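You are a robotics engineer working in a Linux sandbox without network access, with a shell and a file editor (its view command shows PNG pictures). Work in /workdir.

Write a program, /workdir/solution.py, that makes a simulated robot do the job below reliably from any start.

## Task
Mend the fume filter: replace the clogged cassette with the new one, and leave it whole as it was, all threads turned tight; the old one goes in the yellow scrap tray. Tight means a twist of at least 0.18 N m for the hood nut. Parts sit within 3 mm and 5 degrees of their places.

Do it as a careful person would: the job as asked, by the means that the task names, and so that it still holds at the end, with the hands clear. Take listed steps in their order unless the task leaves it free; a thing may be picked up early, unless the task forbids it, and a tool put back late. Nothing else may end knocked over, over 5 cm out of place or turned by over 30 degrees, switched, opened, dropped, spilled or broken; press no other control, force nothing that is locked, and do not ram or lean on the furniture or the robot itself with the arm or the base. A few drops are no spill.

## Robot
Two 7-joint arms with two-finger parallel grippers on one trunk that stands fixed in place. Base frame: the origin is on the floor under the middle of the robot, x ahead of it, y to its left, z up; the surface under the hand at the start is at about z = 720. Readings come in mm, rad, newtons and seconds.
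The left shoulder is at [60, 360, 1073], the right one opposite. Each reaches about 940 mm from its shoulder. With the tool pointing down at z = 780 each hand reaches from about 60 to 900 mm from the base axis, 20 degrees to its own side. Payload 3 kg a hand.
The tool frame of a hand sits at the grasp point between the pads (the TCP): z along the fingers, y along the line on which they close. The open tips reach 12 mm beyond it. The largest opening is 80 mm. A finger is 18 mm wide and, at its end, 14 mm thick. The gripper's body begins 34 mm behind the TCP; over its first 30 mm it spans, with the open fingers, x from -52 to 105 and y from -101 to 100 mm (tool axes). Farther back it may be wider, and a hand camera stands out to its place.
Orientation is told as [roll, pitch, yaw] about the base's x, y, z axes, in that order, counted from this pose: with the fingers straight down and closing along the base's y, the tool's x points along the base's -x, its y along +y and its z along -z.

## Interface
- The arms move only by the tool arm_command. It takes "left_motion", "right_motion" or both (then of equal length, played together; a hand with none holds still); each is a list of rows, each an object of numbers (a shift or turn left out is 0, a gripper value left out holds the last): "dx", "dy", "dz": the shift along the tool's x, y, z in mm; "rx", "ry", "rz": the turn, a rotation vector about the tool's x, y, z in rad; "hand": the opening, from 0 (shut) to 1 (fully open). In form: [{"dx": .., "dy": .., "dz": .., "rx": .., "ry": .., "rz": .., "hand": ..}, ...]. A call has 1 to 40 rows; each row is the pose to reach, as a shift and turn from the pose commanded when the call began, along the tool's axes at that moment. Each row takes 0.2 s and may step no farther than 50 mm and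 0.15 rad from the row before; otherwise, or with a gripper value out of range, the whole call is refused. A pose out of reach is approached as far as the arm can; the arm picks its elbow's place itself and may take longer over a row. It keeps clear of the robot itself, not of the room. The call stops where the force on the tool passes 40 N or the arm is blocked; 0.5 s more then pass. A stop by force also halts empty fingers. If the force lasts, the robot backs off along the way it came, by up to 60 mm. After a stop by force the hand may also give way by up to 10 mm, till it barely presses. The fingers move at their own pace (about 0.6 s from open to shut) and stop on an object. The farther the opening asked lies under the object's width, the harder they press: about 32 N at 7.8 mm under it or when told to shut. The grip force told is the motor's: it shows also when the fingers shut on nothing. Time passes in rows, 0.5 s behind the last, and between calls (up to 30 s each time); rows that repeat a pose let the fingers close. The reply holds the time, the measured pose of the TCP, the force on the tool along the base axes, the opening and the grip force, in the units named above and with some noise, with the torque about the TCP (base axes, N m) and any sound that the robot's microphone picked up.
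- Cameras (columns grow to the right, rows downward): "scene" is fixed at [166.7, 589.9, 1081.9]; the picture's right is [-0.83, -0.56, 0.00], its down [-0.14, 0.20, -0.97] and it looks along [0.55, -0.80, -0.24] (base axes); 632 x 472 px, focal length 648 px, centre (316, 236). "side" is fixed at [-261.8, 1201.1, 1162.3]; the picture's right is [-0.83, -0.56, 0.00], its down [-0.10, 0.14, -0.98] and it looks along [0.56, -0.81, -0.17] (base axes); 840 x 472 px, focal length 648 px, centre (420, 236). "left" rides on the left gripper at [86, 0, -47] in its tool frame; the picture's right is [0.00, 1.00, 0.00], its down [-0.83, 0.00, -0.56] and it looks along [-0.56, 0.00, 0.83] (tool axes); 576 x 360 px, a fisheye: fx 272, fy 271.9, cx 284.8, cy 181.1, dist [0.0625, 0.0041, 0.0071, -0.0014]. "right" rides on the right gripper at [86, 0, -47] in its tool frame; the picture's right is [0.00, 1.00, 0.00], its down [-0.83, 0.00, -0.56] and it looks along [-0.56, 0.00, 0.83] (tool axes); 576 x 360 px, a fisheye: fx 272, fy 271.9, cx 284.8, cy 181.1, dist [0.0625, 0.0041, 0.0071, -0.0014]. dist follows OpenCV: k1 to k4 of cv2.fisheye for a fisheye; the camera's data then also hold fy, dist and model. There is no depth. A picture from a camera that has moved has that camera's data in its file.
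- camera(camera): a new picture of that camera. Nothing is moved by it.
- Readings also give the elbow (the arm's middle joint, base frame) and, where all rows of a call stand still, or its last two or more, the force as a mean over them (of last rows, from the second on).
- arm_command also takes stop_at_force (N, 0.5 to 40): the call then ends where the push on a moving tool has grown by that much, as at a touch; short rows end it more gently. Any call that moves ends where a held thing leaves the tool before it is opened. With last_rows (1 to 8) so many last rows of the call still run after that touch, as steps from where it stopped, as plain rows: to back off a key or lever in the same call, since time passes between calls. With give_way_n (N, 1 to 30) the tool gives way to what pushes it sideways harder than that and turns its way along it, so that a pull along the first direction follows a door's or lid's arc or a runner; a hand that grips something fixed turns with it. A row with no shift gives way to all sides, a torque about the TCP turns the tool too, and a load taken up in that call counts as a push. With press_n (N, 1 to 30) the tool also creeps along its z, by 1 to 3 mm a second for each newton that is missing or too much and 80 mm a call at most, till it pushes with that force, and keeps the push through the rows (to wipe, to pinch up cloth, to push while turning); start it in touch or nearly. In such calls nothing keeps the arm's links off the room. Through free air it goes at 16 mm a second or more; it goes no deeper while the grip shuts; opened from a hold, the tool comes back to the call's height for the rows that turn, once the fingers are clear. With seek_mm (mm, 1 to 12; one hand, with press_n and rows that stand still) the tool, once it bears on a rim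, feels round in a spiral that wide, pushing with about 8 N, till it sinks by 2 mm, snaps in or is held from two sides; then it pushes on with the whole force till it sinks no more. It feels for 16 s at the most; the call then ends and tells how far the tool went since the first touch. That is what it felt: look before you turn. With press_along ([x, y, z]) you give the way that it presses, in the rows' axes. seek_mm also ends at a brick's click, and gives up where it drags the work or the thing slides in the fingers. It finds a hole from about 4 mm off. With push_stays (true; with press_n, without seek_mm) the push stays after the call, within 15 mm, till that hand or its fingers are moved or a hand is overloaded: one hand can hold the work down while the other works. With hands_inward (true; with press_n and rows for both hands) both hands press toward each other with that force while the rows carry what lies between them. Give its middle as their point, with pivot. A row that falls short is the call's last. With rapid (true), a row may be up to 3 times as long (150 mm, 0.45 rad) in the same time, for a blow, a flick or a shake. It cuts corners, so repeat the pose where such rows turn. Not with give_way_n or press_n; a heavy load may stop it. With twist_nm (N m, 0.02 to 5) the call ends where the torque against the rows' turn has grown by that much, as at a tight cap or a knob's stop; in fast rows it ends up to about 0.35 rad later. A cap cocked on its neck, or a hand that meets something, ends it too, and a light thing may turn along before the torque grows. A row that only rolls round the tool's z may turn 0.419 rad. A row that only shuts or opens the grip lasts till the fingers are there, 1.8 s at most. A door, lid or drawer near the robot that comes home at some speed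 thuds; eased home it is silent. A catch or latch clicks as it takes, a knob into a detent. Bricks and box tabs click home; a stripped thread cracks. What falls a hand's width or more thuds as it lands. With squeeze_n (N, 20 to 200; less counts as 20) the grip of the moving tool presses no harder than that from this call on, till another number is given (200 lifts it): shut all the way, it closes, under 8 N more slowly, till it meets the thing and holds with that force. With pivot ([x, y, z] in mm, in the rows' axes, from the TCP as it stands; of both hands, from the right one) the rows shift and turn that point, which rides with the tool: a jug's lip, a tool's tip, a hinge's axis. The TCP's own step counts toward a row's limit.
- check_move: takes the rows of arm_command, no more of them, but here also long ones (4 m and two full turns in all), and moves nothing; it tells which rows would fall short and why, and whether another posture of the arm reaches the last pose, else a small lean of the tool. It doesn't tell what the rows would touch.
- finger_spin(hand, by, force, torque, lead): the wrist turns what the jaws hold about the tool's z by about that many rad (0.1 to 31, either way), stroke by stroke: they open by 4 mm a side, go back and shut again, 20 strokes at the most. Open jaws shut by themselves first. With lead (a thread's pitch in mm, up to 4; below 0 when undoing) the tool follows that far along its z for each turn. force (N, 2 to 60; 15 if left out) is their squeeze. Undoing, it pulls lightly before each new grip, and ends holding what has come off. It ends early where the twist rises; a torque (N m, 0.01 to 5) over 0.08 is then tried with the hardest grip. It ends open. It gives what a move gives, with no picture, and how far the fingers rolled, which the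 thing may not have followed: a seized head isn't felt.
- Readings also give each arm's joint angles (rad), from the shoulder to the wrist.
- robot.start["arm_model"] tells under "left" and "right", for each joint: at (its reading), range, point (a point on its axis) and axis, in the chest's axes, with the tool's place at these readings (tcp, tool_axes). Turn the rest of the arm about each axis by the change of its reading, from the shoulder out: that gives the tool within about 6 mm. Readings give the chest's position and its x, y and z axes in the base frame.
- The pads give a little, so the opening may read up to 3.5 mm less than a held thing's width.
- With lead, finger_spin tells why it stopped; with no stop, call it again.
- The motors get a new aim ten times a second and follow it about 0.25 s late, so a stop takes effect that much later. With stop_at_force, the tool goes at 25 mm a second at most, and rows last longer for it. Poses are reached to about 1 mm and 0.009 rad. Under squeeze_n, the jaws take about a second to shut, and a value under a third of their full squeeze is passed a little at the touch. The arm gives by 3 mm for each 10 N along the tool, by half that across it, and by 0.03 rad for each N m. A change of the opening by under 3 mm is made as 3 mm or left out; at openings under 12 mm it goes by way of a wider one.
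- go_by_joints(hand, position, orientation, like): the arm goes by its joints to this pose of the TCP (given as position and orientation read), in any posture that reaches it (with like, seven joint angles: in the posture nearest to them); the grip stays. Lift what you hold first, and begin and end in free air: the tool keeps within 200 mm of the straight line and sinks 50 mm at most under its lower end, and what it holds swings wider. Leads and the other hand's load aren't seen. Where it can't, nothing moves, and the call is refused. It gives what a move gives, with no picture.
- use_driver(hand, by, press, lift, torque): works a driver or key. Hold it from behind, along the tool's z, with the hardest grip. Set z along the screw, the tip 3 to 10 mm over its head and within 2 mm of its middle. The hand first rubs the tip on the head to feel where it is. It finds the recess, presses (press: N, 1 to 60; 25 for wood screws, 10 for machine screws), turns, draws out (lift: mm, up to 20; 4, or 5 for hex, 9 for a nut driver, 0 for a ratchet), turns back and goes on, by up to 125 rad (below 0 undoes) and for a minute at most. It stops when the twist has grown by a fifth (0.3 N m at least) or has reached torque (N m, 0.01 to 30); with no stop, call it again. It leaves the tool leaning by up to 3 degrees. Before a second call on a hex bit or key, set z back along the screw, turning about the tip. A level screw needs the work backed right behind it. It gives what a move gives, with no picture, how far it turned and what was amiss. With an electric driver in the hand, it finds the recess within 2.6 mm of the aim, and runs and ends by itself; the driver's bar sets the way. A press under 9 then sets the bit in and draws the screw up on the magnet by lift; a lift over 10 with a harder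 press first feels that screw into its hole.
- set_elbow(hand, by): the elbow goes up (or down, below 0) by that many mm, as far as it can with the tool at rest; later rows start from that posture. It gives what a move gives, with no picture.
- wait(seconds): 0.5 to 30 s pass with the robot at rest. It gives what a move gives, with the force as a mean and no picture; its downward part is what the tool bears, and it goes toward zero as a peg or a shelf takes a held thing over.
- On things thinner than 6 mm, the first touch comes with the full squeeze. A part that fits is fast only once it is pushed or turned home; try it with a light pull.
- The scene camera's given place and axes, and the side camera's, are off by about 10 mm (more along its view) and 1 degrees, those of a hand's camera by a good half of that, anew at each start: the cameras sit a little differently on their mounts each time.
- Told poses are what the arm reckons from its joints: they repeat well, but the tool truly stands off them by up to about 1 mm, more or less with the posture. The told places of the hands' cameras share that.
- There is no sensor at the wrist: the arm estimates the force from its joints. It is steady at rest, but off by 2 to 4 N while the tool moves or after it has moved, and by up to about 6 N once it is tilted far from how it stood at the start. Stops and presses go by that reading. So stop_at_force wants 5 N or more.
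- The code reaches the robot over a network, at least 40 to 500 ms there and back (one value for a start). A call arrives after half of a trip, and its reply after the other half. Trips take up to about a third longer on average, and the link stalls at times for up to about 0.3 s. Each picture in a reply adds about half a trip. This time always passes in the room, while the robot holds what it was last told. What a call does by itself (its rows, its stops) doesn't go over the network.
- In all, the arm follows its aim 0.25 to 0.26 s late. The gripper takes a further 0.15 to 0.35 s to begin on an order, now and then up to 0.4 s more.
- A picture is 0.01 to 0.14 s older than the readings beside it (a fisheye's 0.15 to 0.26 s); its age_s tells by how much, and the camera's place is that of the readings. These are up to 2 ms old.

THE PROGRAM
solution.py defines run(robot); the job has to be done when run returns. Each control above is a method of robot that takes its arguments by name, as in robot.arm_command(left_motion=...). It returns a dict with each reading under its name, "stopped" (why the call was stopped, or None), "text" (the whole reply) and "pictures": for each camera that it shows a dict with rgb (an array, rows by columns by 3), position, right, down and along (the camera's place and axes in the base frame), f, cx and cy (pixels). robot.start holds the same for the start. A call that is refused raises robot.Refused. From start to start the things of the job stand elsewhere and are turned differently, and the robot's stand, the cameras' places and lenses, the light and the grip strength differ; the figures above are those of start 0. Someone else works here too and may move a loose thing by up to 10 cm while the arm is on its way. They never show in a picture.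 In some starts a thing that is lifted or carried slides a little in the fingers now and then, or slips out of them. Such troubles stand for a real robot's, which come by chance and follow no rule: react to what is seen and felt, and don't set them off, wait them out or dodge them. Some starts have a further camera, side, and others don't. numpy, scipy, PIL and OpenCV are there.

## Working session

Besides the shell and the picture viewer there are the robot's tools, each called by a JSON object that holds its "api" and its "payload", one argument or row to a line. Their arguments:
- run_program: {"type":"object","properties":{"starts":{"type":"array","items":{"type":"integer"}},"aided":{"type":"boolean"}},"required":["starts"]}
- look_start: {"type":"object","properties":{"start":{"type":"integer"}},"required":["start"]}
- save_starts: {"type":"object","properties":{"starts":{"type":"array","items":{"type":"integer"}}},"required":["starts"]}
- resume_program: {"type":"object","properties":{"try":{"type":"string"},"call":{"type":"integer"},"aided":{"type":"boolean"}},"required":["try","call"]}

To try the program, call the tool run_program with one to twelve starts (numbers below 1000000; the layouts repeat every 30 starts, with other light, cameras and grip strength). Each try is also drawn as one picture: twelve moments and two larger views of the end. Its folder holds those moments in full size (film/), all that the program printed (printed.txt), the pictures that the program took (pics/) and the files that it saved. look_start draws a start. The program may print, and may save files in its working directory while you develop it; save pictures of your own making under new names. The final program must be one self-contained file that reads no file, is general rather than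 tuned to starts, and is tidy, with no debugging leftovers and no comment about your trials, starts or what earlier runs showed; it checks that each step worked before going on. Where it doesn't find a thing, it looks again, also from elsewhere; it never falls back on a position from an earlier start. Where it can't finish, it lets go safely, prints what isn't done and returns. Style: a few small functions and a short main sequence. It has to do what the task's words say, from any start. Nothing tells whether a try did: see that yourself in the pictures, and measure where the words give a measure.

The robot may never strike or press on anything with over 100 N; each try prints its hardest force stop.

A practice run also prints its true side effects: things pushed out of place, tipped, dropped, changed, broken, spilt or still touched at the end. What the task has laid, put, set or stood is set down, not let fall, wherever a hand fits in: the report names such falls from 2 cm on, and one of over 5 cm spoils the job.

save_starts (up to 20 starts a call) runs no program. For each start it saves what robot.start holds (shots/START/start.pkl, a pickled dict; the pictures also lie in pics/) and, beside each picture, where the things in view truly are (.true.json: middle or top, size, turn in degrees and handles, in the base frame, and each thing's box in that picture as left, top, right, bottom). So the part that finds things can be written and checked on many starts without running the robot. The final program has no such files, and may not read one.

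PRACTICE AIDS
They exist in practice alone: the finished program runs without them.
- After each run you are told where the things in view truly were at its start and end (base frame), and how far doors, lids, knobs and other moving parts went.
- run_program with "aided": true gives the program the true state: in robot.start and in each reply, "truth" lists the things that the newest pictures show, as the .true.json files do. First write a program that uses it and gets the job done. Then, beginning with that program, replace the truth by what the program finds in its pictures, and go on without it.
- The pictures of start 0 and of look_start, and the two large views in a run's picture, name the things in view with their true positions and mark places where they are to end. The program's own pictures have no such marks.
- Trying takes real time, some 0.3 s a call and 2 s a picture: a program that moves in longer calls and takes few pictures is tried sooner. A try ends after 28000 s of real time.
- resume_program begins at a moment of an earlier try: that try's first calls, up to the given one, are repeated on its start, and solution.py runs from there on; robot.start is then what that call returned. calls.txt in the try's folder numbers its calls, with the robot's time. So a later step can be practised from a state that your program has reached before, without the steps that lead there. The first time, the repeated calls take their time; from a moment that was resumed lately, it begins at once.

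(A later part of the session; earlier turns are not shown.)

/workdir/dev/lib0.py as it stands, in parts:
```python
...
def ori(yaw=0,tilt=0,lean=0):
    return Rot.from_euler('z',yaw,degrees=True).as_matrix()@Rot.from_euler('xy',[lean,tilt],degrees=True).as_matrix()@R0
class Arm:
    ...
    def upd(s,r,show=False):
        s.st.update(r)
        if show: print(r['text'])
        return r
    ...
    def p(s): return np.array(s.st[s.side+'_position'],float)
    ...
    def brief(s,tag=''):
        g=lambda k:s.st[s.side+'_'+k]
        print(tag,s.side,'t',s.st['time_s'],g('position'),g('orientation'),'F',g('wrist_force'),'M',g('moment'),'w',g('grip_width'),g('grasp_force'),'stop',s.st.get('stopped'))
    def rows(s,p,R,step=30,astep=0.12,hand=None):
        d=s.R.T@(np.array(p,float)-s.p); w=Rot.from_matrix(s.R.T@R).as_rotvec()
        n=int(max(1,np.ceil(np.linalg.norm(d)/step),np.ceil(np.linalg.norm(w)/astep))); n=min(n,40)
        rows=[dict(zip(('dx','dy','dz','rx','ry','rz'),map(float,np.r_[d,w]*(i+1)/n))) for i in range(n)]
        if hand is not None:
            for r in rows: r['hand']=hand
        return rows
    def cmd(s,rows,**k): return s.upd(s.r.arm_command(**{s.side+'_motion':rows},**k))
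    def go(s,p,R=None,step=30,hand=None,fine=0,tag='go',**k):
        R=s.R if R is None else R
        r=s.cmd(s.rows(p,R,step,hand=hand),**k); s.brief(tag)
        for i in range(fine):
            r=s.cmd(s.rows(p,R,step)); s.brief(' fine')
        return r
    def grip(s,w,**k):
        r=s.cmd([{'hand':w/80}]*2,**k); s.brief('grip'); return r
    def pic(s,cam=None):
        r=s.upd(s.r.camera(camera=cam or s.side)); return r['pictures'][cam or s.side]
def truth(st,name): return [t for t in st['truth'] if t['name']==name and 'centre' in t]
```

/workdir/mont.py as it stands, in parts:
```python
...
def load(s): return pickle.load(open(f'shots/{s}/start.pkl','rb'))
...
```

{"api": "resume_program", "payload": {
  "try": "runs/007_start1",
  "call": 249,
  "aided": true
}}

```text
start 1: the program ran to its end; ended at 939 s after 26 calls; force stops 0; side effects: ff nut1 is still touched; picture: runs/008_start1/film.png
truly, at the start (base frame, mm): carbon cassette middle [675.0, 20.0, 780.0], turned -90.0 degrees; new cassette middle [573.0, 292.0, 730.0], turned 136.0 degrees; fleece cassette middle [675.0, 20.0, 820.0], turned -90.0 degrees; inlet hood middle [675.0, 20.0, 847.0], turned -90.0 degrees; hood nut middle [675.0, 86.0, 845.0], turned -90.0 degrees; hood nut middle [675.0, -46.0, 845.0], turned -90.0 degrees; clogged cassette middle [675.0, 20.0, 800.0], turned -90.0 degrees; yellow scrap tray top [680.0, -214.0, 724.0], turned -99.0 degrees; whale rib middle [575.0, 444.0, 770.0], turned -90.0 degrees; whale rib middle [574.0, 408.0, 750.0], turned -90.0 degrees; leaflet middle [861.0, 300.0, 853.0], turned 90.0 degrees; whale rib middle [575.0, 480.0, 757.0], turned -90.0 degrees; yellow scrap tray middle [680.0, -214.0, 732.0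], turned -99.0 degrees; vacuum former sheet frame middle [605.0, -680.0, 1023.0], slid to 190.0 (shut 0.0, open 190.0)
truly, at the end (base frame, mm): carbon cassette middle [674.0, 20.0, 780.0], turned -90.0 degrees; new cassette middle [573.0, 292.0, 730.0], turned 136.0 degrees; fleece cassette middle [675.0, 19.0, 820.0], turned -90.0 degrees; inlet hood middle [676.0, 20.0, 847.0], turned -90.0 degrees; hood nut middle [675.0, 86.0, 845.0], turned -20.0 degrees; hood nut middle [675.0, -46.0, 851.0], turned -142.0 degrees; clogged cassette middle [675.0, 20.0, 800.0], turned -90.0 degrees; yellow scrap tray top [680.0, -214.0, 724.0], turned -99.0 degrees; leaflet middle [859.0, -145.0, 853.0], turned -90.0 degrees; yellow scrap tray middle [680.0, -214.0, 732.0], turned -99.0 degrees; digit tube middle [999.0, -70.0, 759.0], turned 100.0 degrees; digit tube middle [999.0, -20.0, 759.0], turned 105.0 degrees; tube holder middle [1025.0, -45.0, 727.0], turned 90.0 degrees; digit tube middle [1051.0, -120.0, 759.0], turned 90.0 degrees; leaflet middle [861.0, 300.0, 853.0], turned 90.0 degrees; vacuum former sheet frame middle [605.0, -680.0, 1023.0], slid to 190.0 (shut 0.0, open 190.0)
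truly, parts that move: vacuum former sheet frame slides from 0 (shut) to 190 (open) mm: 190 at the start, 190 to 190 on the way, 190 at the end
o left t 915.1 [675.5, 86.0, 900.4] [-0.005, 0.003, -0.92] F [-0.2, -0.9, -0.9] M [0.01, 0.08, -0.15] w 48.1 0.1 stop None
go left t 917.6 [574.7, 149.9, 890.1] [0.002, -0.002, 0.003] F [-0.3, 0.1, -0.2] M [-0.08, 0.14, -0.17] w 48.1 0.1 stop None
go left t 919.6 [524.6, 149.0, 774.4] [0.003, 0.0, 0.002] F [-1.6, -0.7, 1.5] M [-0.04, -0.01, -0.19] w 48.1 0.1 stop None
go left t 920.9 [524.8, 149.1, 735.6] [-0.002, -0.002, 0.0] F [-1.8, -0.3, 0.3] M [-0.05, -0.17, -0.1] w 48.1 0.1 stop None
grip left t 922.6 [524.8, 149.1, 735.6] [-0.002, -0.002, 0.0] F [-1.7, -0.4, 0.3] M [-0.04, -0.16, -0.11] w 25.0 30.9 stop None
go left t 924.7 [575.4, 149.4, 884.7] [-0.002, -0.002, 0.0] F [-0.8, 0.1, -0.4] M [-0.09, -0.01, -0.21] w 25.0 31.4 stop None
go left t 928.6 [673.9, -46.3, 873.6] [0.0, 0.004, 1.562] F [-1.3, 1.2, -0.4] M [-0.18, 0.09, -0.26] w 25.0 31.4 stop None
go left t 929.6 [676.8, -45.5, 866.5] [0.005, -0.002, 1.571] F [-0.8, 0.0, -1.0] M [-0.01, -0.01, -0.14] w 25.0 31.2 stop None
down left t 931.5 [675.2, -46.3, 860.1] [0.006, -0.005, 1.571] F [-3.3, -1.7, -0.5] M [0.09, 0.02, -0.02] w 25.0 30.8 stop stopped in row 5 (left hand): the force on the tool changed by as much as was asked; the commanded pose now lies on the row's line, as far along as the tool got
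seek left t 935.7 [675.2, -46.3, 860.0] [0.004, -0.004, 1.571] F [-2.1, -0.4, -0.5] M [0.05, -0.05, -0.01] w 25.0 31.1 stop stopped in row 2 (left hand): it sank and bears again, or is held from two sides; the commanded pose is now the measured one
{'stopped': 'stopped in row 2 (left hand): it sank and bears again, or is held from two sides; the commanded pose is now the measured one', 'time_s': 935.7, "left joints allow a turn about the tool's z of": [6.109, -0.175], 'the left tool went since the first touch': [0.0, 0.0, 0.0]}
   TRUTH hood nut [([675.0, 86.0, 845.0], -20.0, 0, [838.0, 853.0]), ([675.0, -46.0, 851.0], 0.0, 0, [844.0, 859.0])]
stroke left t 938.7 [675.1, -46.0, 859.6] [0.002, 0.005, -0.892] F [-1.6, -0.5, 0.2] M [-0.12, -0.1, -0.13] w 25.0 30.9 stop stopped in row 7 (left hand): the torque grew by the amount asked; the commanded pose is now the measured one
{'stopped': 'stopped in row 7 (left hand): the torque grew by the amount asked; the commanded pose is now the measured one', 'time_s': 938.7, "left joints allow a turn about the tool's z of": [3.665, -2.618]}
   TRUTH hood nut [([675.0, 86.0, 845.0], -20.0, 0, [838.0, 853.0]), ([675.0, -46.0, 851.0], -141.0, 0, [843.0, 858.0])]
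```

```bash
cd /workdir; d=$(ls -d runs/* | tail -1); cut -c1-330 $d/printed.txt | sed 's/ left t / /; s/stop None//; s/; the comm.*//' | grep -v -e '^go' -e '^right' -e '^chest' | head -120
```

```text
{'stopped': None, 'time_s': 813.9, 'fingers rolled': 21.118, 'strokes': 7}
spin 813.9 [675.2, 86.6, 856.3] [0.016, -0.006, 2.082] F [-2.4, -0.8, 1.3] M [0.11, -0.13, -0.23] w 39.0 0.1 
   TRUTH hood nut [([675.0, 86.0, 848.0], -150.0, 0, [840.0, 855.0]), ([525.0, 149.0, 727.0], -90.0, 0, [720.0, 735.0])]
{'stopped': None, 'time_s': 878.8, 'fingers rolled': 15.708, 'strokes': 6}
spin 878.8 [675.2, 86.2, 854.1] [0.012, -0.005, 2.077] F [-2.1, 0.7, 0.8] M [-0.2, -0.18, -0.08] w 39.0 0.2 
   TRUTH hood nut [([675.0, 86.0, 845.0], 29.0, 0, [838.0, 853.0]), ([525.0, 149.0, 727.0], -90.0, 0, [720.0, 735.0])]
{'stopped': 'the twist at the wrist rose to the torque asked for', 'time_s': 903.1, 'fingers rolled': 0.541, 'strokes': 2}
spin 903.1 [675.2, 85.9, 853.6] [-0.002, 0.004, -0.836] F [-0.9, 1.3, 0.4] M [-0.19, 0.04, -0.14] w 39.0 0.1 stop the twist at the wrist rose to the torque asked for
   TRUTH hood nut [([675.0, 86.0, 845.0], -18.0, 0, [838.0, 853.0]), ([525.0, 149.0, 727.0], -90.0, 0, [720.0, 735.0])]
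time_s: 903.1
left_position: [675.2, 85.9, 853.6]
left_orientation: [-0.002, 0.004, -0.836]
left_wrist_force: [-0.9, 1.3, 0.4]
left_mean force: [-0.92, 1.38, 0.29]
left_moment: [-0.19, 0.04, -0.14]
left_grip_width: 39.0
left_grasp_force: 0.1
left_joint angles: [0.264, 0.658, 0.176, 1.707, -0.15, 0.794, -0.326]
left_elbow: [304.9, 279.0, 1273.0]
fingers rolled: 0.541
strokes: 2
stopped: the twist at the wrist rose to the torque asked for
grip 905.4 [675.2, 85.9, 853.6] [-0.003, 0.0, -0.836] F [-1.6, 1.8, 2.6] M [-0.34, 0.03, -0.12] w 25.0 30.9 
g 905.4 [675.2, 85.9, 853.6] [-0.003, 0.0, -0.836] F [-1.6, 1.8, 2.6] M [-0.34, 0.03, -0.12] w 25.0 30.9 
twist 907.0 [675.2, 85.9, 853.6] [-0.005, 0.004, -0.857] F [-0.9, 1.2, -0.1] M [-0.27, -0.02, -0.05] w 25.0 31.1 
{'stopped': None, 'time_s': 907.0, "left joints allow a turn about the tool's z of": [3.665, -2.967]}
twist 908.5 [675.2, 85.9, 853.6] [-0.005, 0.002, -0.873] F [-0.9, 1.1, 0.1] M [-0.14, 0.01, 0.01] w 25.0 30.8 
{'stopped': None, 'time_s': 908.5, "left joints allow a turn about the tool's z of": [3.665, -2.967]}
twist 910.1 [675.2, 85.9, 853.6] [-0.005, 0.0, -0.899] F [0.5, 0.8, -0.1] M [-0.23, -0.02, 0.0] w 25.0 31.4 
{'stopped': None, 'time_s': 910.1, "left joints allow a turn about the tool's z of": [3.665, -2.967]}
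twist 911.6 [675.2, 85.9, 853.6] [-0.005, 0.004, -0.918] F [-0.9, 0.7, 1.5] M [-0.13, 0.06, -0.07] w 25.0 30.8 
{'stopped': None, 'time_s': 911.6, "left joints allow a turn about the tool's z of": [3.665, -2.967]}
   TRUTH hood nut [([675.0, 86.0, 845.0], -20.0, 0, [838.0, 853.0]), ([525.0, 149.0, 727.0], -90.0, 0, [720.0, 735.0])]
grip 913.8 [675.2, 85.9, 853.6] [-0.005, 0.003, -0.92] F [-1.0, 1.0, 0.5] M [-0.13, 0.01, -0.21] w 48.1 0.0 
grip 922.6 [524.8, 149.1, 735.6] [-0.002, -0.002, 0.0] F [-1.7, -0.4, 0.3] M [-0.04, -0.16, -0.11] w 25.0 30.9 
down 931.5 [675.2, -46.3, 860.1] [0.006, -0.005, 1.571] F [-3.3, -1.7, -0.5] M [0.09, 0.02, -0.02] w 25.0 30.8 stop stopped in row 5 (left hand): the force on the tool changed by as much as was asked
seek 935.7 [675.2, -46.3, 860.0] [0.004, -0.004, 1.571] F [-2.1, -0.4, -0.5] M [0.05, -0.05, -0.01] w 25.0 31.1 stop stopped in row 2 (left hand): it sank and bears again, or is held from two sides
{'stopped': 'stopped in row 2 (left hand): it sank and bears again, or is held from two sides
   TRUTH hood nut [([675.0, 86.0, 845.0], -20.0, 0, [838.0, 853.0]), ([675.0, -46.0, 851.0], 0.0, 0, [844.0, 859.0])]
stroke 938.7 [675.1, -46.0, 859.6] [0.002, 0.005, -0.892] F [-1.6, -0.5, 0.2] M [-0.12, -0.1, -0.13] w 25.0 30.9 stop stopped in row 7 (left hand): the torque grew by the amount asked
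{'stopped': 'stopped in row 7 (left hand): the torque grew by the amount asked
   TRUTH hood nut [([675.0, 86.0, 845.0], -20.0, 0, [838.0, 853.0]), ([675.0, -46.0, 851.0], -141.0, 0, [843.0, 858.0])]
```

```bash
cd /workdir; sed -n 248,262p runs/008_start1/calls.txt; cat > dev/e7.py <<'E'
def tr(A,name):
    t=truth(A.st,name); print('   TRUTH',name,[(q['centre'],q['yaw'],q['tilt'],q['foot_top_z']) for q in t][:1])
def extra(r): print({k:v for k,v in r.items() if not k.startswith(('left','right_','chest','stopped ')) and k not in('text','truth','pictures')})
def mz(L,robot,tag):
    ms=[]
    for i in range(3):
        r=L.upd(robot.wait(seconds=0.5)); ms.append(r['left_moment'][2])
    print(tag,'yaw',L.st['left_orientation'][2],'Mz',np.round(np.mean(ms),3),L.st['left_grip_width'],L.st['left_grasp_force'],[l for l in L.last.split('\n') if 'sound' in l or 'crack' in l])
def run(robot):
    st=dict(robot.start); L=Arm(robot,'left',st); Rr=Arm(robot,'right',st)
    L.last=''
    L.cmd([{'rz':-0.1}]); mz(L,robot,'free-'); L.cmd([{'rz':0.1}]); mz(L,robot,'free+')
    L.grip(0); mz(L,robot,'gripped')
    for i in range(24):
        r=L.cmd([{'rz':0.03}]*2); L.last=r['text']; mz(L,robot,'twist')
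        if i%2==1: L.pic(); tr(L,'hood nut')
    L.grip(48); mz(L,robot,'open'); L.pic(); tr(L,'hood nut')
    L.grip(0)
    for i in range(16):
        r=L.cmd([{'rz':-0.03}]*2); L.last=r['text']; mz(L,robot,'untwist')
        if i%2==1: L.pic(); tr(L,'hood nut')
E
cat dev/lib0.py dev/e7.py > solution.py
```

```text
248 746.7 s arm_command
249 747.1 s camera
250 813.9 s finger_spin
251 814.2 s camera
252 878.8 s finger_spin
253 879.2 s camera
254 903.1 s finger_spin
255 903.5 s camera
256 905.4 s arm_command
257 907.0 s arm_command
258 908.5 s arm_command
259 910.1 s arm_command
260 911.6 s arm_command
261 911.9 s camera
262 913.8 s arm_command
```

{"api": "resume_program", "payload": {
  "try": "runs/008_start1",
  "call": 255,
  "aided": true
}}

```text
start 1: the program ran to its end; ended at 1160 s after 198 calls; force stops 0; side effects: ff nut0 is still touched; picture: runs/009_start1/film.png
truly, at the start (base frame, mm): carbon cassette middle [675.0, 20.0, 780.0], turned -90.0 degrees; new cassette middle [573.0, 292.0, 730.0], turned 136.0 degrees; fleece cassette middle [675.0, 20.0, 820.0], turned -90.0 degrees; inlet hood middle [675.0, 20.0, 847.0], turned -90.0 degrees; hood nut middle [675.0, 86.0, 845.0], turned -90.0 degrees; hood nut middle [675.0, -46.0, 845.0], turned -90.0 degrees; clogged cassette middle [675.0, 20.0, 800.0], turned -90.0 degrees; yellow scrap tray top [680.0, -214.0, 724.0], turned -99.0 degrees; whale rib middle [575.0, 444.0, 770.0], turned -90.0 degrees; whale rib middle [574.0, 408.0, 750.0], turned -90.0 degrees; leaflet middle [861.0, 300.0, 853.0], turned 90.0 degrees; whale rib middle [575.0, 480.0, 757.0], turned -90.0 degrees; yellow scrap tray middle [680.0, -214.0, 732.0], turned -99.0 degrees;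 vacuum former sheet frame middle [605.0, -680.0, 1023.0], slid to 190.0 (shut 0.0, open 190.0)
truly, at the end (base frame, mm): carbon cassette middle [674.0, 20.0, 780.0], turned -90.0 degrees; new cassette middle [573.0, 292.0, 730.0], turned 136.0 degrees; fleece cassette middle [675.0, 19.0, 820.0], turned -90.0 degrees; inlet hood middle [676.0, 19.0, 847.0], turned -90.0 degrees; hood nut middle [675.0, 86.0, 845.0], turned -3.0 degrees; hood nut middle [525.0, 149.0, 727.0], turned -90.0 degrees; clogged cassette middle [675.0, 20.0, 800.0], turned -90.0 degrees; yellow scrap tray top [680.0, -214.0, 724.0], turned -99.0 degrees; leaflet middle [859.0, -145.0, 853.0], turned -90.0 degrees; leaflet middle [861.0, 300.0, 853.0], turned 90.0 degrees; yellow scrap tray middle [680.0, -214.0, 732.0], turned -99.0 degrees; dot lamp middle [999.0, 30.0, 748.0], turned 90.0 degrees; whale rib middle [574.0, 408.0, 750.0], turned -90.0 degrees; digit tube middle [999.0, -20.0, 759.0], turned 105.0 degrees; digit tube middle [999.0, -70.0, 759.0], turned 100.0 degrees; whale rib middle [575.0, 444.0, 770.0], turned -90.0 degrees
truly, parts that move: vacuum former sheet frame slides from 0 (shut) to 190 (open) mm: 190 at the start, 190 to 190 on the way, 190 at the end
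0, 86.0, 845.0], -34.0, 0, [838.0, 853.0])]
twist yaw -1.229 Mz 0.117 25.2 31.0 []
twist yaw -1.253 Mz 0.123 25.2 31.2 []
   TRUTH hood nut [([675.0, 86.0, 845.0], -35.0, 0, [838.0, 853.0])]
twist yaw -1.283 Mz 0.107 25.5 30.9 []
twist yaw -1.316 Mz 0.067 25.5 31.0 []
   TRUTH hood nut [([675.0, 86.0, 845.0], -36.0, 0, [838.0, 853.0])]
twist yaw -1.347 Mz 0.017 25.5 30.8 []
twist yaw -1.379 Mz -0.067 25.5 31.6 []
   TRUTH hood nut [([675.0, 86.0, 845.0], -36.0, 0, [838.0, 853.0])]
twist yaw -1.408 Mz -0.16 25.5 31.4 []
twist yaw -1.436 Mz -0.133 25.5 31.2 []
   TRUTH hood nut [([675.0, 86.0, 845.0], -36.0, 0, [838.0, 853.0])]
twist yaw -1.466 Mz -0.187 25.5 31.1 []
twist yaw -1.501 Mz -0.26 25.5 30.8 []
   TRUTH hood nut [([675.0, 86.0, 845.0], -36.0, 0, [838.0, 853.0])]
twist yaw -1.53 Mz -0.283 25.2 30.9 []
twist yaw -1.562 Mz -0.3 25.2 30.9 []
   TRUTH hood nut [([675.0, 86.0, 845.0], -34.0, 0, [838.0, 853.0])]
grip left t 1060.8 [675.2, 85.3, 853.7] [-0.007, 0.0, -1.561] F [-1.1, -2.0, 1.1] M [0.1, -0.1, -0.15] w 48.1 0.1 stop None
open yaw -1.561 Mz -0.15 48.1 0.0 []
   TRUTH hood nut [([675.0, 86.0, 845.0], -33.0, 0, [838.0, 853.0])]
grip left t 1067.7 [675.2, 85.3, 853.6] [-0.005, 0.0, -1.566] F [-1.2, -2.0, 1.3] M [0.15, -0.16, -0.28] w 25.2 31.2 stop None
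untwist yaw -1.534 Mz -0.34 25.2 31.0 []
untwist yaw -1.501 Mz -0.317 25.2 31.4 []
   TRUTH hood nut [([675.0, 86.0, 845.0], -29.0, 0, [838.0, 853.0])]
untwist yaw -1.471 Mz -0.34 25.2 31.1 []
untwist yaw -1.442 Mz -0.363 25.0 30.9 []
   TRUTH hood nut [([675.0, 86.0, 845.0], -25.0, 0, [838.0, 853.0])]
untwist yaw -1.412 Mz -0.407 25.0 30.5 []
untwist yaw -1.382 Mz -0.383 25.0 30.5 []
   TRUTH hood nut [([675.0, 86.0, 845.0], -21.0, 0, [838.0, 853.0])]
untwist yaw -1.355 Mz -0.41 25.0 30.7 []
untwist yaw -1.323 Mz -0.317 25.0 31.1 []
   TRUTH hood nut [([675.0, 86.0, 845.0], -18.0, 0, [838.0, 853.0])]
untwist yaw -1.293 Mz -0.277 25.0 31.3 []
untwist yaw -1.26 Mz -0.253 25.0 30.9 []
   TRUTH hood nut [([675.0, 86.0, 845.0], -14.0, 0, [838.0, 853.0])]
untwist yaw -1.236 Mz -0.14 25.0 31.2 []
untwist yaw -1.201 Mz -0.157 25.0 30.9 []
   TRUTH hood nut [([675.0, 86.0, 845.0], -10.0, 0, [838.0, 853.0])]
untwist yaw -1.171 Mz -0.22 25.0 31.2 []
untwist yaw -1.14 Mz -0.187 25.0 31.4 []
   TRUTH hood nut [([675.0, 86.0, 845.0], -6.0, 0, [838.0, 853.0])]
untwist yaw -1.108 Mz -0.207 25.0 31.2 []
untwist yaw -1.082 Mz -0.157 25.0 31.1 []
   TRUTH hood nut [([675.0, 86.0, 845.0], -3.0, 0, [838.0, 853.0])]
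```

```bash
cd /workdir; d=$(ls -d runs/* | tail -1); cut -c1-330 $d/printed.txt | sed 's/ left t / /; s/stop None//; s/; the comm.*//' | grep -v -e '^go' -e '^right' -e '^chest' | head -120
```

```text
free- yaw -0.743 Mz -0.163 39.0 0.0 []
free+ yaw -0.838 Mz -0.207 39.0 0.0 []
grip 916.1 [675.1, 85.9, 853.5] [-0.002, 0.002, -0.838] F [-4.0, 0.7, 3.2] M [-0.09, -0.07, -0.3] w 25.0 31.0 
gripped yaw -0.838 Mz -0.2 25.0 30.8 []
twist yaw -0.867 Mz -0.22 25.0 30.9 []
twist yaw -0.894 Mz -0.173 25.0 31.1 []
   TRUTH hood nut [([675.0, 86.0, 845.0], -20.0, 0, [838.0, 853.0])]
twist yaw -0.929 Mz -0.15 25.0 30.8 []
twist yaw -0.958 Mz -0.03 25.0 30.8 []
   TRUTH hood nut [([675.0, 86.0, 845.0], -22.0, 0, [838.0, 853.0])]
twist yaw -0.984 Mz -0.037 25.0 30.9 []
twist yaw -1.012 Mz -0.03 25.2 31.0 []
   TRUTH hood nut [([675.0, 86.0, 845.0], -25.0, 0, [838.0, 853.0])]
twist yaw -1.045 Mz -0.06 25.2 31.4 []
twist yaw -1.077 Mz -0.07 25.2 30.5 []
   TRUTH hood nut [([675.0, 86.0, 845.0], -29.0, 0, [838.0, 853.0])]
twist yaw -1.105 Mz -0.023 25.2 30.7 []
twist yaw -1.131 Mz 0.023 25.2 30.8 []
   TRUTH hood nut [([675.0, 86.0, 845.0], -31.0, 0, [838.0, 853.0])]
twist yaw -1.161 Mz 0.06 25.2 31.2 []
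twist yaw -1.195 Mz 0.07 25.2 30.8 []
   TRUTH hood nut [([675.0, 86.0, 845.0], -34.0, 0, [838.0, 853.0])]
twist yaw -1.229 Mz 0.117 25.2 31.0 []
twist yaw -1.253 Mz 0.123 25.2 31.2 []
   TRUTH hood nut [([675.0, 86.0, 845.0], -35.0, 0, [838.0, 853.0])]
twist yaw -1.283 Mz 0.107 25.5 30.9 []
twist yaw -1.316 Mz 0.067 25.5 31.0 []
   TRUTH hood nut [([675.0, 86.0, 845.0], -36.0, 0, [838.0, 853.0])]
twist yaw -1.347 Mz 0.017 25.5 30.8 []
twist yaw -1.379 Mz -0.067 25.5 31.6 []
   TRUTH hood nut [([675.0, 86.0, 845.0], -36.0, 0, [838.0, 853.0])]
twist yaw -1.408 Mz -0.16 25.5 31.4 []
twist yaw -1.436 Mz -0.133 25.5 31.2 []
   TRUTH hood nut [([675.0, 86.0, 845.0], -36.0, 0, [838.0, 853.0])]
twist yaw -1.466 Mz -0.187 25.5 31.1 []
twist yaw -1.501 Mz -0.26 25.5 30.8 []
   TRUTH hood nut [([675.0, 86.0, 845.0], -36.0, 0, [838.0, 853.0])]
twist yaw -1.53 Mz -0.283 25.2 30.9 []
twist yaw -1.562 Mz -0.3 25.2 30.9 []
   TRUTH hood nut [([675.0, 86.0, 845.0], -34.0, 0, [838.0, 853.0])]
grip 1060.8 [675.2, 85.3, 853.7] [-0.007, 0.0, -1.561] F [-1.1, -2.0, 1.1] M [0.1, -0.1, -0.15] w 48.1 0.1 
open yaw -1.561 Mz -0.15 48.1 0.0 []
   TRUTH hood nut [([675.0, 86.0, 845.0], -33.0, 0, [838.0, 853.0])]
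grip 1067.7 [675.2, 85.3, 853.6] [-0.005, 0.0, -1.566] F [-1.2, -2.0, 1.3] M [0.15, -0.16, -0.28] w 25.2 31.2 
untwist yaw -1.534 Mz -0.34 25.2 31.0 []
untwist yaw -1.501 Mz -0.317 25.2 31.4 []
   TRUTH hood nut [([675.0, 86.0, 845.0], -29.0, 0, [838.0, 853.0])]
untwist yaw -1.471 Mz -0.34 25.2 31.1 []
untwist yaw -1.442 Mz -0.363 25.0 30.9 []
   TRUTH hood nut [([675.0, 86.0, 845.0], -25.0, 0, [838.0, 853.0])]
untwist yaw -1.412 Mz -0.407 25.0 30.5 []
untwist yaw -1.382 Mz -0.383 25.0 30.5 []
   TRUTH hood nut [([675.0, 86.0, 845.0], -21.0, 0, [838.0, 853.0])]
untwist yaw -1.355 Mz -0.41 25.0 30.7 []
untwist yaw -1.323 Mz -0.317 25.0 31.1 []
   TRUTH hood nut [([675.0, 86.0, 845.0], -18.0, 0, [838.0, 853.0])]
untwist yaw -1.293 Mz -0.277 25.0 31.3 []
untwist yaw -1.26 Mz -0.253 25.0 30.9 []
   TRUTH hood nut [([675.0, 86.0, 845.0], -14.0, 0, [838.0, 853.0])]
untwist yaw -1.236 Mz -0.14 25.0 31.2 []
untwist yaw -1.201 Mz -0.157 25.0 30.9 []
   TRUTH hood nut [([675.0, 86.0, 845.0], -10.0, 0, [838.0, 853.0])]
untwist yaw -1.171 Mz -0.22 25.0 31.2 []
untwist yaw -1.14 Mz -0.187 25.0 31.4 []
   TRUTH hood nut [([675.0, 86.0, 845.0], -6.0, 0, [838.0, 853.0])]
untwist yaw -1.108 Mz -0.207 25.0 31.2 []
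untwist yaw -1.082 Mz -0.157 25.0 31.1 []
   TRUTH hood nut [([675.0, 86.0, 845.0], -3.0, 0, [838.0, 853.0])]
```

```bash
cd /workdir; cat > dev/e8.py <<'E'
def tr(A,name):
    t=truth(A.st,name); print('   TRUTH',name,[(q['centre'],q['yaw'],q['tilt'],q['foot_top_z']) for q in t][:1])
def extra(r): print({k:v for k,v in r.items() if not k.startswith(('left','right_','chest','stopped ')) and k not in('text','truth','pictures')})
def run(robot):
    st=dict(robot.start); L=Arm(robot,'left',st); Rr=Arm(robot,'right',st)
    for i in range(6):
        L.grip(0)
        r=L.cmd([{'rz':0.05*k} for k in range(1,6)]); L.brief('twist'); extra(r)
        L.grip(39); L.pic(); tr(L,'hood nut')
    print('--- finger_spin')
    for tq in (0.4,0.8):
        r=L.upd(robot.finger_spin(hand='left',by=2,force=40,lead=0,torque=tq)); extra(r); L.brief('spin'); L.pic(); tr(L,'hood nut')
E
cat dev/lib0.py dev/e8.py > solution.py
```

```text
(no output)
```

{"api": "resume_program", "payload": {
  "try": "runs/008_start1",
  "call": 255,
  "aided": true
}}

```text
start 1: the program ran to its end; ended at 973 s after 28 calls; force stops 0; side effects: none; picture: runs/010_start1/film.png
truly, at the start (base frame, mm): carbon cassette middle [675.0, 20.0, 780.0], turned -90.0 degrees; new cassette middle [573.0, 292.0, 730.0], turned 136.0 degrees; fleece cassette middle [675.0, 20.0, 820.0], turned -90.0 degrees; inlet hood middle [675.0, 20.0, 847.0], turned -90.0 degrees; hood nut middle [675.0, 86.0, 845.0], turned -90.0 degrees; hood nut middle [675.0, -46.0, 845.0], turned -90.0 degrees; clogged cassette middle [675.0, 20.0, 800.0], turned -90.0 degrees; yellow scrap tray top [680.0, -214.0, 724.0], turned -99.0 degrees; whale rib middle [575.0, 444.0, 770.0], turned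 -90.0 degrees; whale rib middle [574.0, 408.0, 750.0], turned -90.0 degrees; leaflet middle [861.0, 300.0, 853.0], turned 90.0 degrees; whale rib middle [575.0, 480.0, 757.0], turned -90.0 degrees; yellow scrap tray middle [680.0, -214.0, 732.0], turned -99.0 degrees; vacuum former sheet frame middle [605.0, -680.0, 1023.0], slid to 190.0 (shut 0.0, open 190.0)
truly, at the end (base frame, mm): carbon cassette middle [674.0, 20.0, 780.0], turned -90.0 degrees; new cassette middle [573.0, 292.0, 730.0], turned 136.0 degrees; fleece cassette middle [675.0, 19.0, 820.0], turned -90.0 degrees; inlet hood middle [676.0, 20.0, 847.0], turned -90.0 degrees; hood nut middle [675.0, 86.0, 845.0], turned -55.0 degrees; hood nut middle [525.0, 149.0, 727.0], turned -90.0 degrees; clogged cassette middle [675.0, 20.0, 800.0], turned -90.0 degrees; yellow scrap tray top [680.0, -214.0, 724.0], turned -99.0 degrees; leaflet middle [861.0, 300.0, 853.0], turned 90.0 degrees; leaflet middle [859.0, -145.0, 853.0], turned -90.0 degrees; yellow scrap tray middle [680.0, -214.0, 732.0], turned -99.0 degrees; whale rib middle [574.0, 408.0, 750.0], turned -90.0 degrees; digit tube middle [999.0, -20.0, 759.0], turned 105.0 degrees; digit tube middle [999.0, -70.0, 759.0], turned 100.0 degrees; whale rib middle [575.0, 444.0, 770.0], turned -90.0 degrees; tube holder middle [1025.0, -45.0, 727.0], turned 90.0 degrees
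truly, parts that move: vacuum former sheet frame slides from 0 (shut) to 190 (open) mm: 190 at the start, 190 to 190 on the way, 190 at the end
004, -1.589] F [-1.2, 0.1, 0.6] M [-0.01, -0.04, -0.14] w 25.5 31.5 stop None
{'stopped': None, 'time_s': 919.3}
grip left t 921.8 [675.2, 85.6, 853.5] [-0.003, 0.002, -1.595] F [-1.2, 0.1, 0.6] M [-0.02, 0.0, -0.15] w 39.3 0.1 stop None
   TRUTH hood nut [([675.0, 86.0, 845.0], -38.0, 0, [838.0, 853.0])]
grip left t 924.0 [675.2, 85.6, 853.6] [-0.004, 0.0, -1.599] F [0.5, 0.0, 0.5] M [-0.06, 0.01, -0.28] w 25.2 31.5 stop None
twist left t 925.9 [675.2, 85.8, 853.6] [-0.005, 0.004, -1.827] F [0.6, -1.6, 0.9] M [0.11, -0.14, 0.1] w 25.2 31.1 stop None
{'stopped': None, 'time_s': 925.9}
grip left t 928.0 [675.2, 85.8, 853.5] [-0.002, 0.002, -1.831] F [-0.9, -1.4, 0.8] M [0.15, -0.1, -0.16] w 39.3 0.0 stop None
   TRUTH hood nut [([675.0, 86.0, 845.0], -41.0, 0, [838.0, 853.0])]
grip left t 930.3 [675.2, 85.9, 853.5] [0.0, 0.0, -1.824] F [1.4, -1.8, 0.5] M [0.04, -0.25, 0.0] w 25.2 31.3 stop None
twist left t 932.1 [675.6, 86.5, 853.4] [-0.002, -0.006, -2.086] F [2.9, 1.0, -0.5] M [-0.11, -0.12, 0.03] w 25.7 31.3 stop None
{'stopped': None, 'time_s': 932.1}
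grip left t 933.9 [675.2, 86.1, 853.4] [-0.002, -0.006, -2.087] F [-1.8, -0.3, 0.1] M [0.01, -0.08, -0.04] w 38.5 0.0 stop None
   TRUTH hood nut [([675.0, 86.0, 845.0], -44.0, 0, [838.0, 853.0])]
grip left t 936.4 [675.3, 86.0, 853.4] [0.0, -0.006, -2.087] F [0.5, -0.8, 0.1] M [0.08, 0.05, -0.05] w 25.5 30.7 stop None
twist left t 938.3 [675.6, 86.3, 853.4] [-0.002, 0.0, -2.332] F [-1.5, 2.7, 1.0] M [-0.34, -0.38, 0.01] w 25.2 31.0 stop None
{'stopped': None, 'time_s': 938.3}
grip left t 940.0 [674.7, 85.9, 853.5] [-0.002, 0.0, -2.342] F [-1.5, 0.2, 0.1] M [-0.07, -0.03, 0.02] w 39.0 0.0 stop None
   TRUTH hood nut [([675.0, 86.0, 845.0], -44.0, 0, [838.0, 853.0])]
--- finger_spin
{'stopped': 'the twist at the wrist rose to the torque asked for', 'time_s': 953.4, 'fingers rolled': 0.017, 'strokes': 2}
spin left t 953.4 [674.9, 86.0, 853.6] [0.0, 0.0, -2.428] F [-0.1, 0.0, 0.0] M [0.06, -0.03, -0.08] w 39.0 0.0 stop the twist at the wrist rose to the torque asked for
   TRUTH hood nut [([675.0, 86.0, 845.0], -47.0, 0, [838.0, 853.0])]
{'stopped': 'it turns too hard, or the strokes slip, at about 0.63 N m', 'time_s': 972.0, 'fingers rolled': 1.047, 'strokes': 3}
spin left t 972.0 [675.6, 86.1, 854.3] [-0.003, 0.002, 3.023] F [-1.7, -0.4, 0.3] M [-0.02, -0.13, -0.15] w 39.5 0.0 stop it turns too hard, or the strokes slip, at about 0.63 N m
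   TRUTH hood nut [([675.0, 86.0, 845.0], -55.0, 0, [838.0, 853.0])]
```

```bash
cd /workdir; d=$(ls -d runs/* | tail -1); cut -c1-330 $d/printed.txt | sed 's/ left t / /; s/stop None//; s/; the comm.*//' | grep -v -e '^go' -e '^right' -e '^chest' | head -120
```

```text
grip 905.4 [675.2, 85.9, 853.6] [-0.004, 0.0, -0.836] F [-0.5, 1.4, 0.4] M [-0.24, -0.04, -0.12] w 25.0 30.7 
twist 907.4 [675.2, 86.0, 853.6] [-0.003, 0.002, -1.082] F [-0.8, 0.4, 0.3] M [-0.16, -0.08, 0.02] w 25.2 31.5 
{'stopped': None, 'time_s': 907.4}
grip 909.1 [675.2, 86.0, 853.5] [-0.004, 0.002, -1.093] F [-1.8, 0.6, 0.4] M [-0.14, -0.01, -0.16] w 39.0 0.0 
   TRUTH hood nut [([675.0, 86.0, 845.0], -29.0, 0, [838.0, 853.0])]
grip 911.5 [675.2, 86.0, 853.6] [-0.004, 0.0, -1.087] F [-3.7, 1.4, 4.3] M [-0.15, -0.05, -0.02] w 25.2 31.1 
twist 913.4 [675.2, 86.0, 853.6] [-0.003, 0.003, -1.333] F [-1.8, -0.6, -0.9] M [-0.02, -0.05, 0.02] w 25.5 30.9 
{'stopped': None, 'time_s': 913.4}
grip 915.0 [675.2, 86.0, 853.6] [-0.004, 0.004, -1.339] F [-0.7, -0.1, -1.3] M [-0.06, 0.02, -0.17] w 38.5 0.1 
   TRUTH hood nut [([675.0, 86.0, 845.0], -37.0, 0, [838.0, 853.0])]
grip 917.4 [675.2, 86.0, 853.6] [-0.003, 0.004, -1.335] F [-1.3, 0.1, 0.4] M [-0.06, 0.04, -0.07] w 25.5 31.2 
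twist 919.3 [675.2, 85.6, 853.6] [-0.004, 0.004, -1.589] F [-1.2, 0.1, 0.6] M [-0.01, -0.04, -0.14] w 25.5 31.5 
{'stopped': None, 'time_s': 919.3}
grip 921.8 [675.2, 85.6, 853.5] [-0.003, 0.002, -1.595] F [-1.2, 0.1, 0.6] M [-0.02, 0.0, -0.15] w 39.3 0.1 
   TRUTH hood nut [([675.0, 86.0, 845.0], -38.0, 0, [838.0, 853.0])]
grip 924.0 [675.2, 85.6, 853.6] [-0.004, 0.0, -1.599] F [0.5, 0.0, 0.5] M [-0.06, 0.01, -0.28] w 25.2 31.5 
twist 925.9 [675.2, 85.8, 853.6] [-0.005, 0.004, -1.827] F [0.6, -1.6, 0.9] M [0.11, -0.14, 0.1] w 25.2 31.1 
{'stopped': None, 'time_s': 925.9}
grip 928.0 [675.2, 85.8, 853.5] [-0.002, 0.002, -1.831] F [-0.9, -1.4, 0.8] M [0.15, -0.1, -0.16] w 39.3 0.0 
   TRUTH hood nut [([675.0, 86.0, 845.0], -41.0, 0, [838.0, 853.0])]
grip 930.3 [675.2, 85.9, 853.5] [0.0, 0.0, -1.824] F [1.4, -1.8, 0.5] M [0.04, -0.25, 0.0] w 25.2 31.3 
twist 932.1 [675.6, 86.5, 853.4] [-0.002, -0.006, -2.086] F [2.9, 1.0, -0.5] M [-0.11, -0.12, 0.03] w 25.7 31.3 
{'stopped': None, 'time_s': 932.1}
grip 933.9 [675.2, 86.1, 853.4] [-0.002, -0.006, -2.087] F [-1.8, -0.3, 0.1] M [0.01, -0.08, -0.04] w 38.5 0.0 
   TRUTH hood nut [([675.0, 86.0, 845.0], -44.0, 0, [838.0, 853.0])]
grip 936.4 [675.3, 86.0, 853.4] [0.0, -0.006, -2.087] F [0.5, -0.8, 0.1] M [0.08, 0.05, -0.05] w 25.5 30.7 
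twist 938.3 [675.6, 86.3, 853.4] [-0.002, 0.0, -2.332] F [-1.5, 2.7, 1.0] M [-0.34, -0.38, 0.01] w 25.2 31.0 
{'stopped': None, 'time_s': 938.3}
grip 940.0 [674.7, 85.9, 853.5] [-0.002, 0.0, -2.342] F [-1.5, 0.2, 0.1] M [-0.07, -0.03, 0.02] w 39.0 0.0 
   TRUTH hood nut [([675.0, 86.0, 845.0], -44.0, 0, [838.0, 853.0])]
--- finger_spin
{'stopped': 'the twist at the wrist rose to the torque asked for', 'time_s': 953.4, 'fingers rolled': 0.017, 'strokes': 2}
spin 953.4 [674.9, 86.0, 853.6] [0.0, 0.0, -2.428] F [-0.1, 0.0, 0.0] M [0.06, -0.03, -0.08] w 39.0 0.0 stop the twist at the wrist rose to the torque asked for
   TRUTH hood nut [([675.0, 86.0, 845.0], -47.0, 0, [838.0, 853.0])]
{'stopped': 'it turns too hard, or the strokes slip, at about 0.63 N m', 'time_s': 972.0, 'fingers rolled': 1.047, 'strokes': 3}
spin 972.0 [675.6, 86.1, 854.3] [-0.003, 0.002, 3.023] F [-1.7, -0.4, 0.3] M [-0.02, -0.13, -0.15] w 39.5 0.0 stop it turns too hard, or the strokes slip, at about 0.63 N m
   TRUTH hood nut [([675.0, 86.0, 845.0], -55.0, 0, [838.0, 853.0])]
```

```bash
cd /workdir; cat > dev/vis0.py <<'E'
import numpy as np, cv2, json, pickle
from scipy.spatial.transform import Rotation as Rot
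def loadpic(path):
    d=json.load(open(path[:-4]+'.json')); d={k:(np.array(v) if isinstance(v,list) else v) for k,v in d.items()}
    d['rgb']=cv2.imread(path)[...,::-1].copy(); return d
def project(p,X,cal=np.zeros(6)):
    Rc=np.column_stack([p['right'],p['down'],p['along']]); o=p['position']+Rc@cal[:3]; Rc=Rc@Rot.from_rotvec(cal[3:]).as_matrix()
    q=(X-o)@Rc; r=np.hypot(q[...,0],q[...,1])+1e-9; t=np.arctan2(r,q[...,2])
    k=p['dist']; td=t*(1+k[0]*t**2+k[1]*t**4+k[2]*t**6+k[3]*t**8)
    return np.stack([p['cx']+p['f']*td*q[...,0]/r,p['cy']+p['fy']*td*q[...,1]/r],-1)
def ortho(p,x0,x1,y0,y1,z,res=1.,cal=np.zeros(6)):
    xs=np.arange(x1,x0,-res); ys=np.arange(y1,y0,-res)
    X=np.stack(np.broadcast_arrays(xs[:,None],ys[None,:],z),-1)
    uv=project(p,X,cal).astype(np.float32)
    return cv2.remap(p['rgb'],uv[...,0],uv[...,1],cv2.INTER_CUBIC)
E
cat > t1.py <<'E'
import sys; sys.path.insert(0,'dev')
from vis0 import *
ims=[]
for s in (6,8,27,20):
    d=pickle.load(open(f'shots/{s}/start.pkl','rb')); T=json.load(open(f'shots/{s}/pics/000_left.true.json'))['things']
    c=[t for t in T if t['name']=='inlet hood'][0]['centre']
    row=[]
    for cam in('left','right'):
        im=ortho(d['pictures'][cam],c[0]-280,c[0]+160,c[1]-420,c[1]+500,720.)
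        for k in range(-200,200,100): cv2.line(im,(0,160-k),(15,160-k),(255,0,0),1)
        for k in range(-400,500,100): cv2.line(im,(500-k,0),(500-k,15),(255,0,0),1)
        row.append(im)
    ims.append(np.hstack(row))
cv2.imwrite('v/a.png',np.vstack(ims)[...,::-1])
E
python3 t1.py
cat > dev/e9.py <<'E'
def run(robot):
    st=dict(robot.start); L=Arm(robot,'left',st); Rr=Arm(robot,'right',st)
    c=np.array(truth(st,'clogged cassette')[0]['centre']); x,y=c[:2]; print(c)
    for A,sg,B in ((L,1,Rr),(Rr,-1,L)):
        B.go([380,-sg*350,1100],ori(0))
        sh=np.array([60,360*sg])
        for yaw,tilt,z,back in ((0,0,1020,40),(45,0,920,20),(0,0,900,20),(-45,0,920,20),(-90,0,930,0),(-150,0,930,10),(-90,-20,930,-20),(-20,15,920,30)):
            R=ori(yaw*sg,tilt); p=np.array([x,y,z])+back*ori(yaw*sg)[:,0]
            d=np.linalg.norm(p[:2]-sh)
            if d>770: p[:2]=sh+(p[:2]-sh)*770/d; p[2]+=(d-770)*0.5
            A.go(p,R); A.pic()
        A.go(A.p+[-50,0,60],ori(0))
    Rr.go([380,-350,1100],ori(0))
    if x>800:
        L.go([x-50,y,950],ori(-60))
        for z in (900,870,852):
            r=robot.check_move(left_motion=L.rows([x,y-66,z],ori(-60))); print(r['text'])
        L.go([x,y-66,890],ori(-60),hand=0.55); L.go([x,y-66,852.5],ori(-60)); print(st['left_joint angles']); L.pic()
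        r=L.upd(robot.finger_spin(hand='left',by=-6,force=25,lead=-1.0),True); L.pic(); print(truth(st,'hood nut'))
E
cat dev/lib0.py dev/e9.py > solution.py
```

```text
(no output)
```

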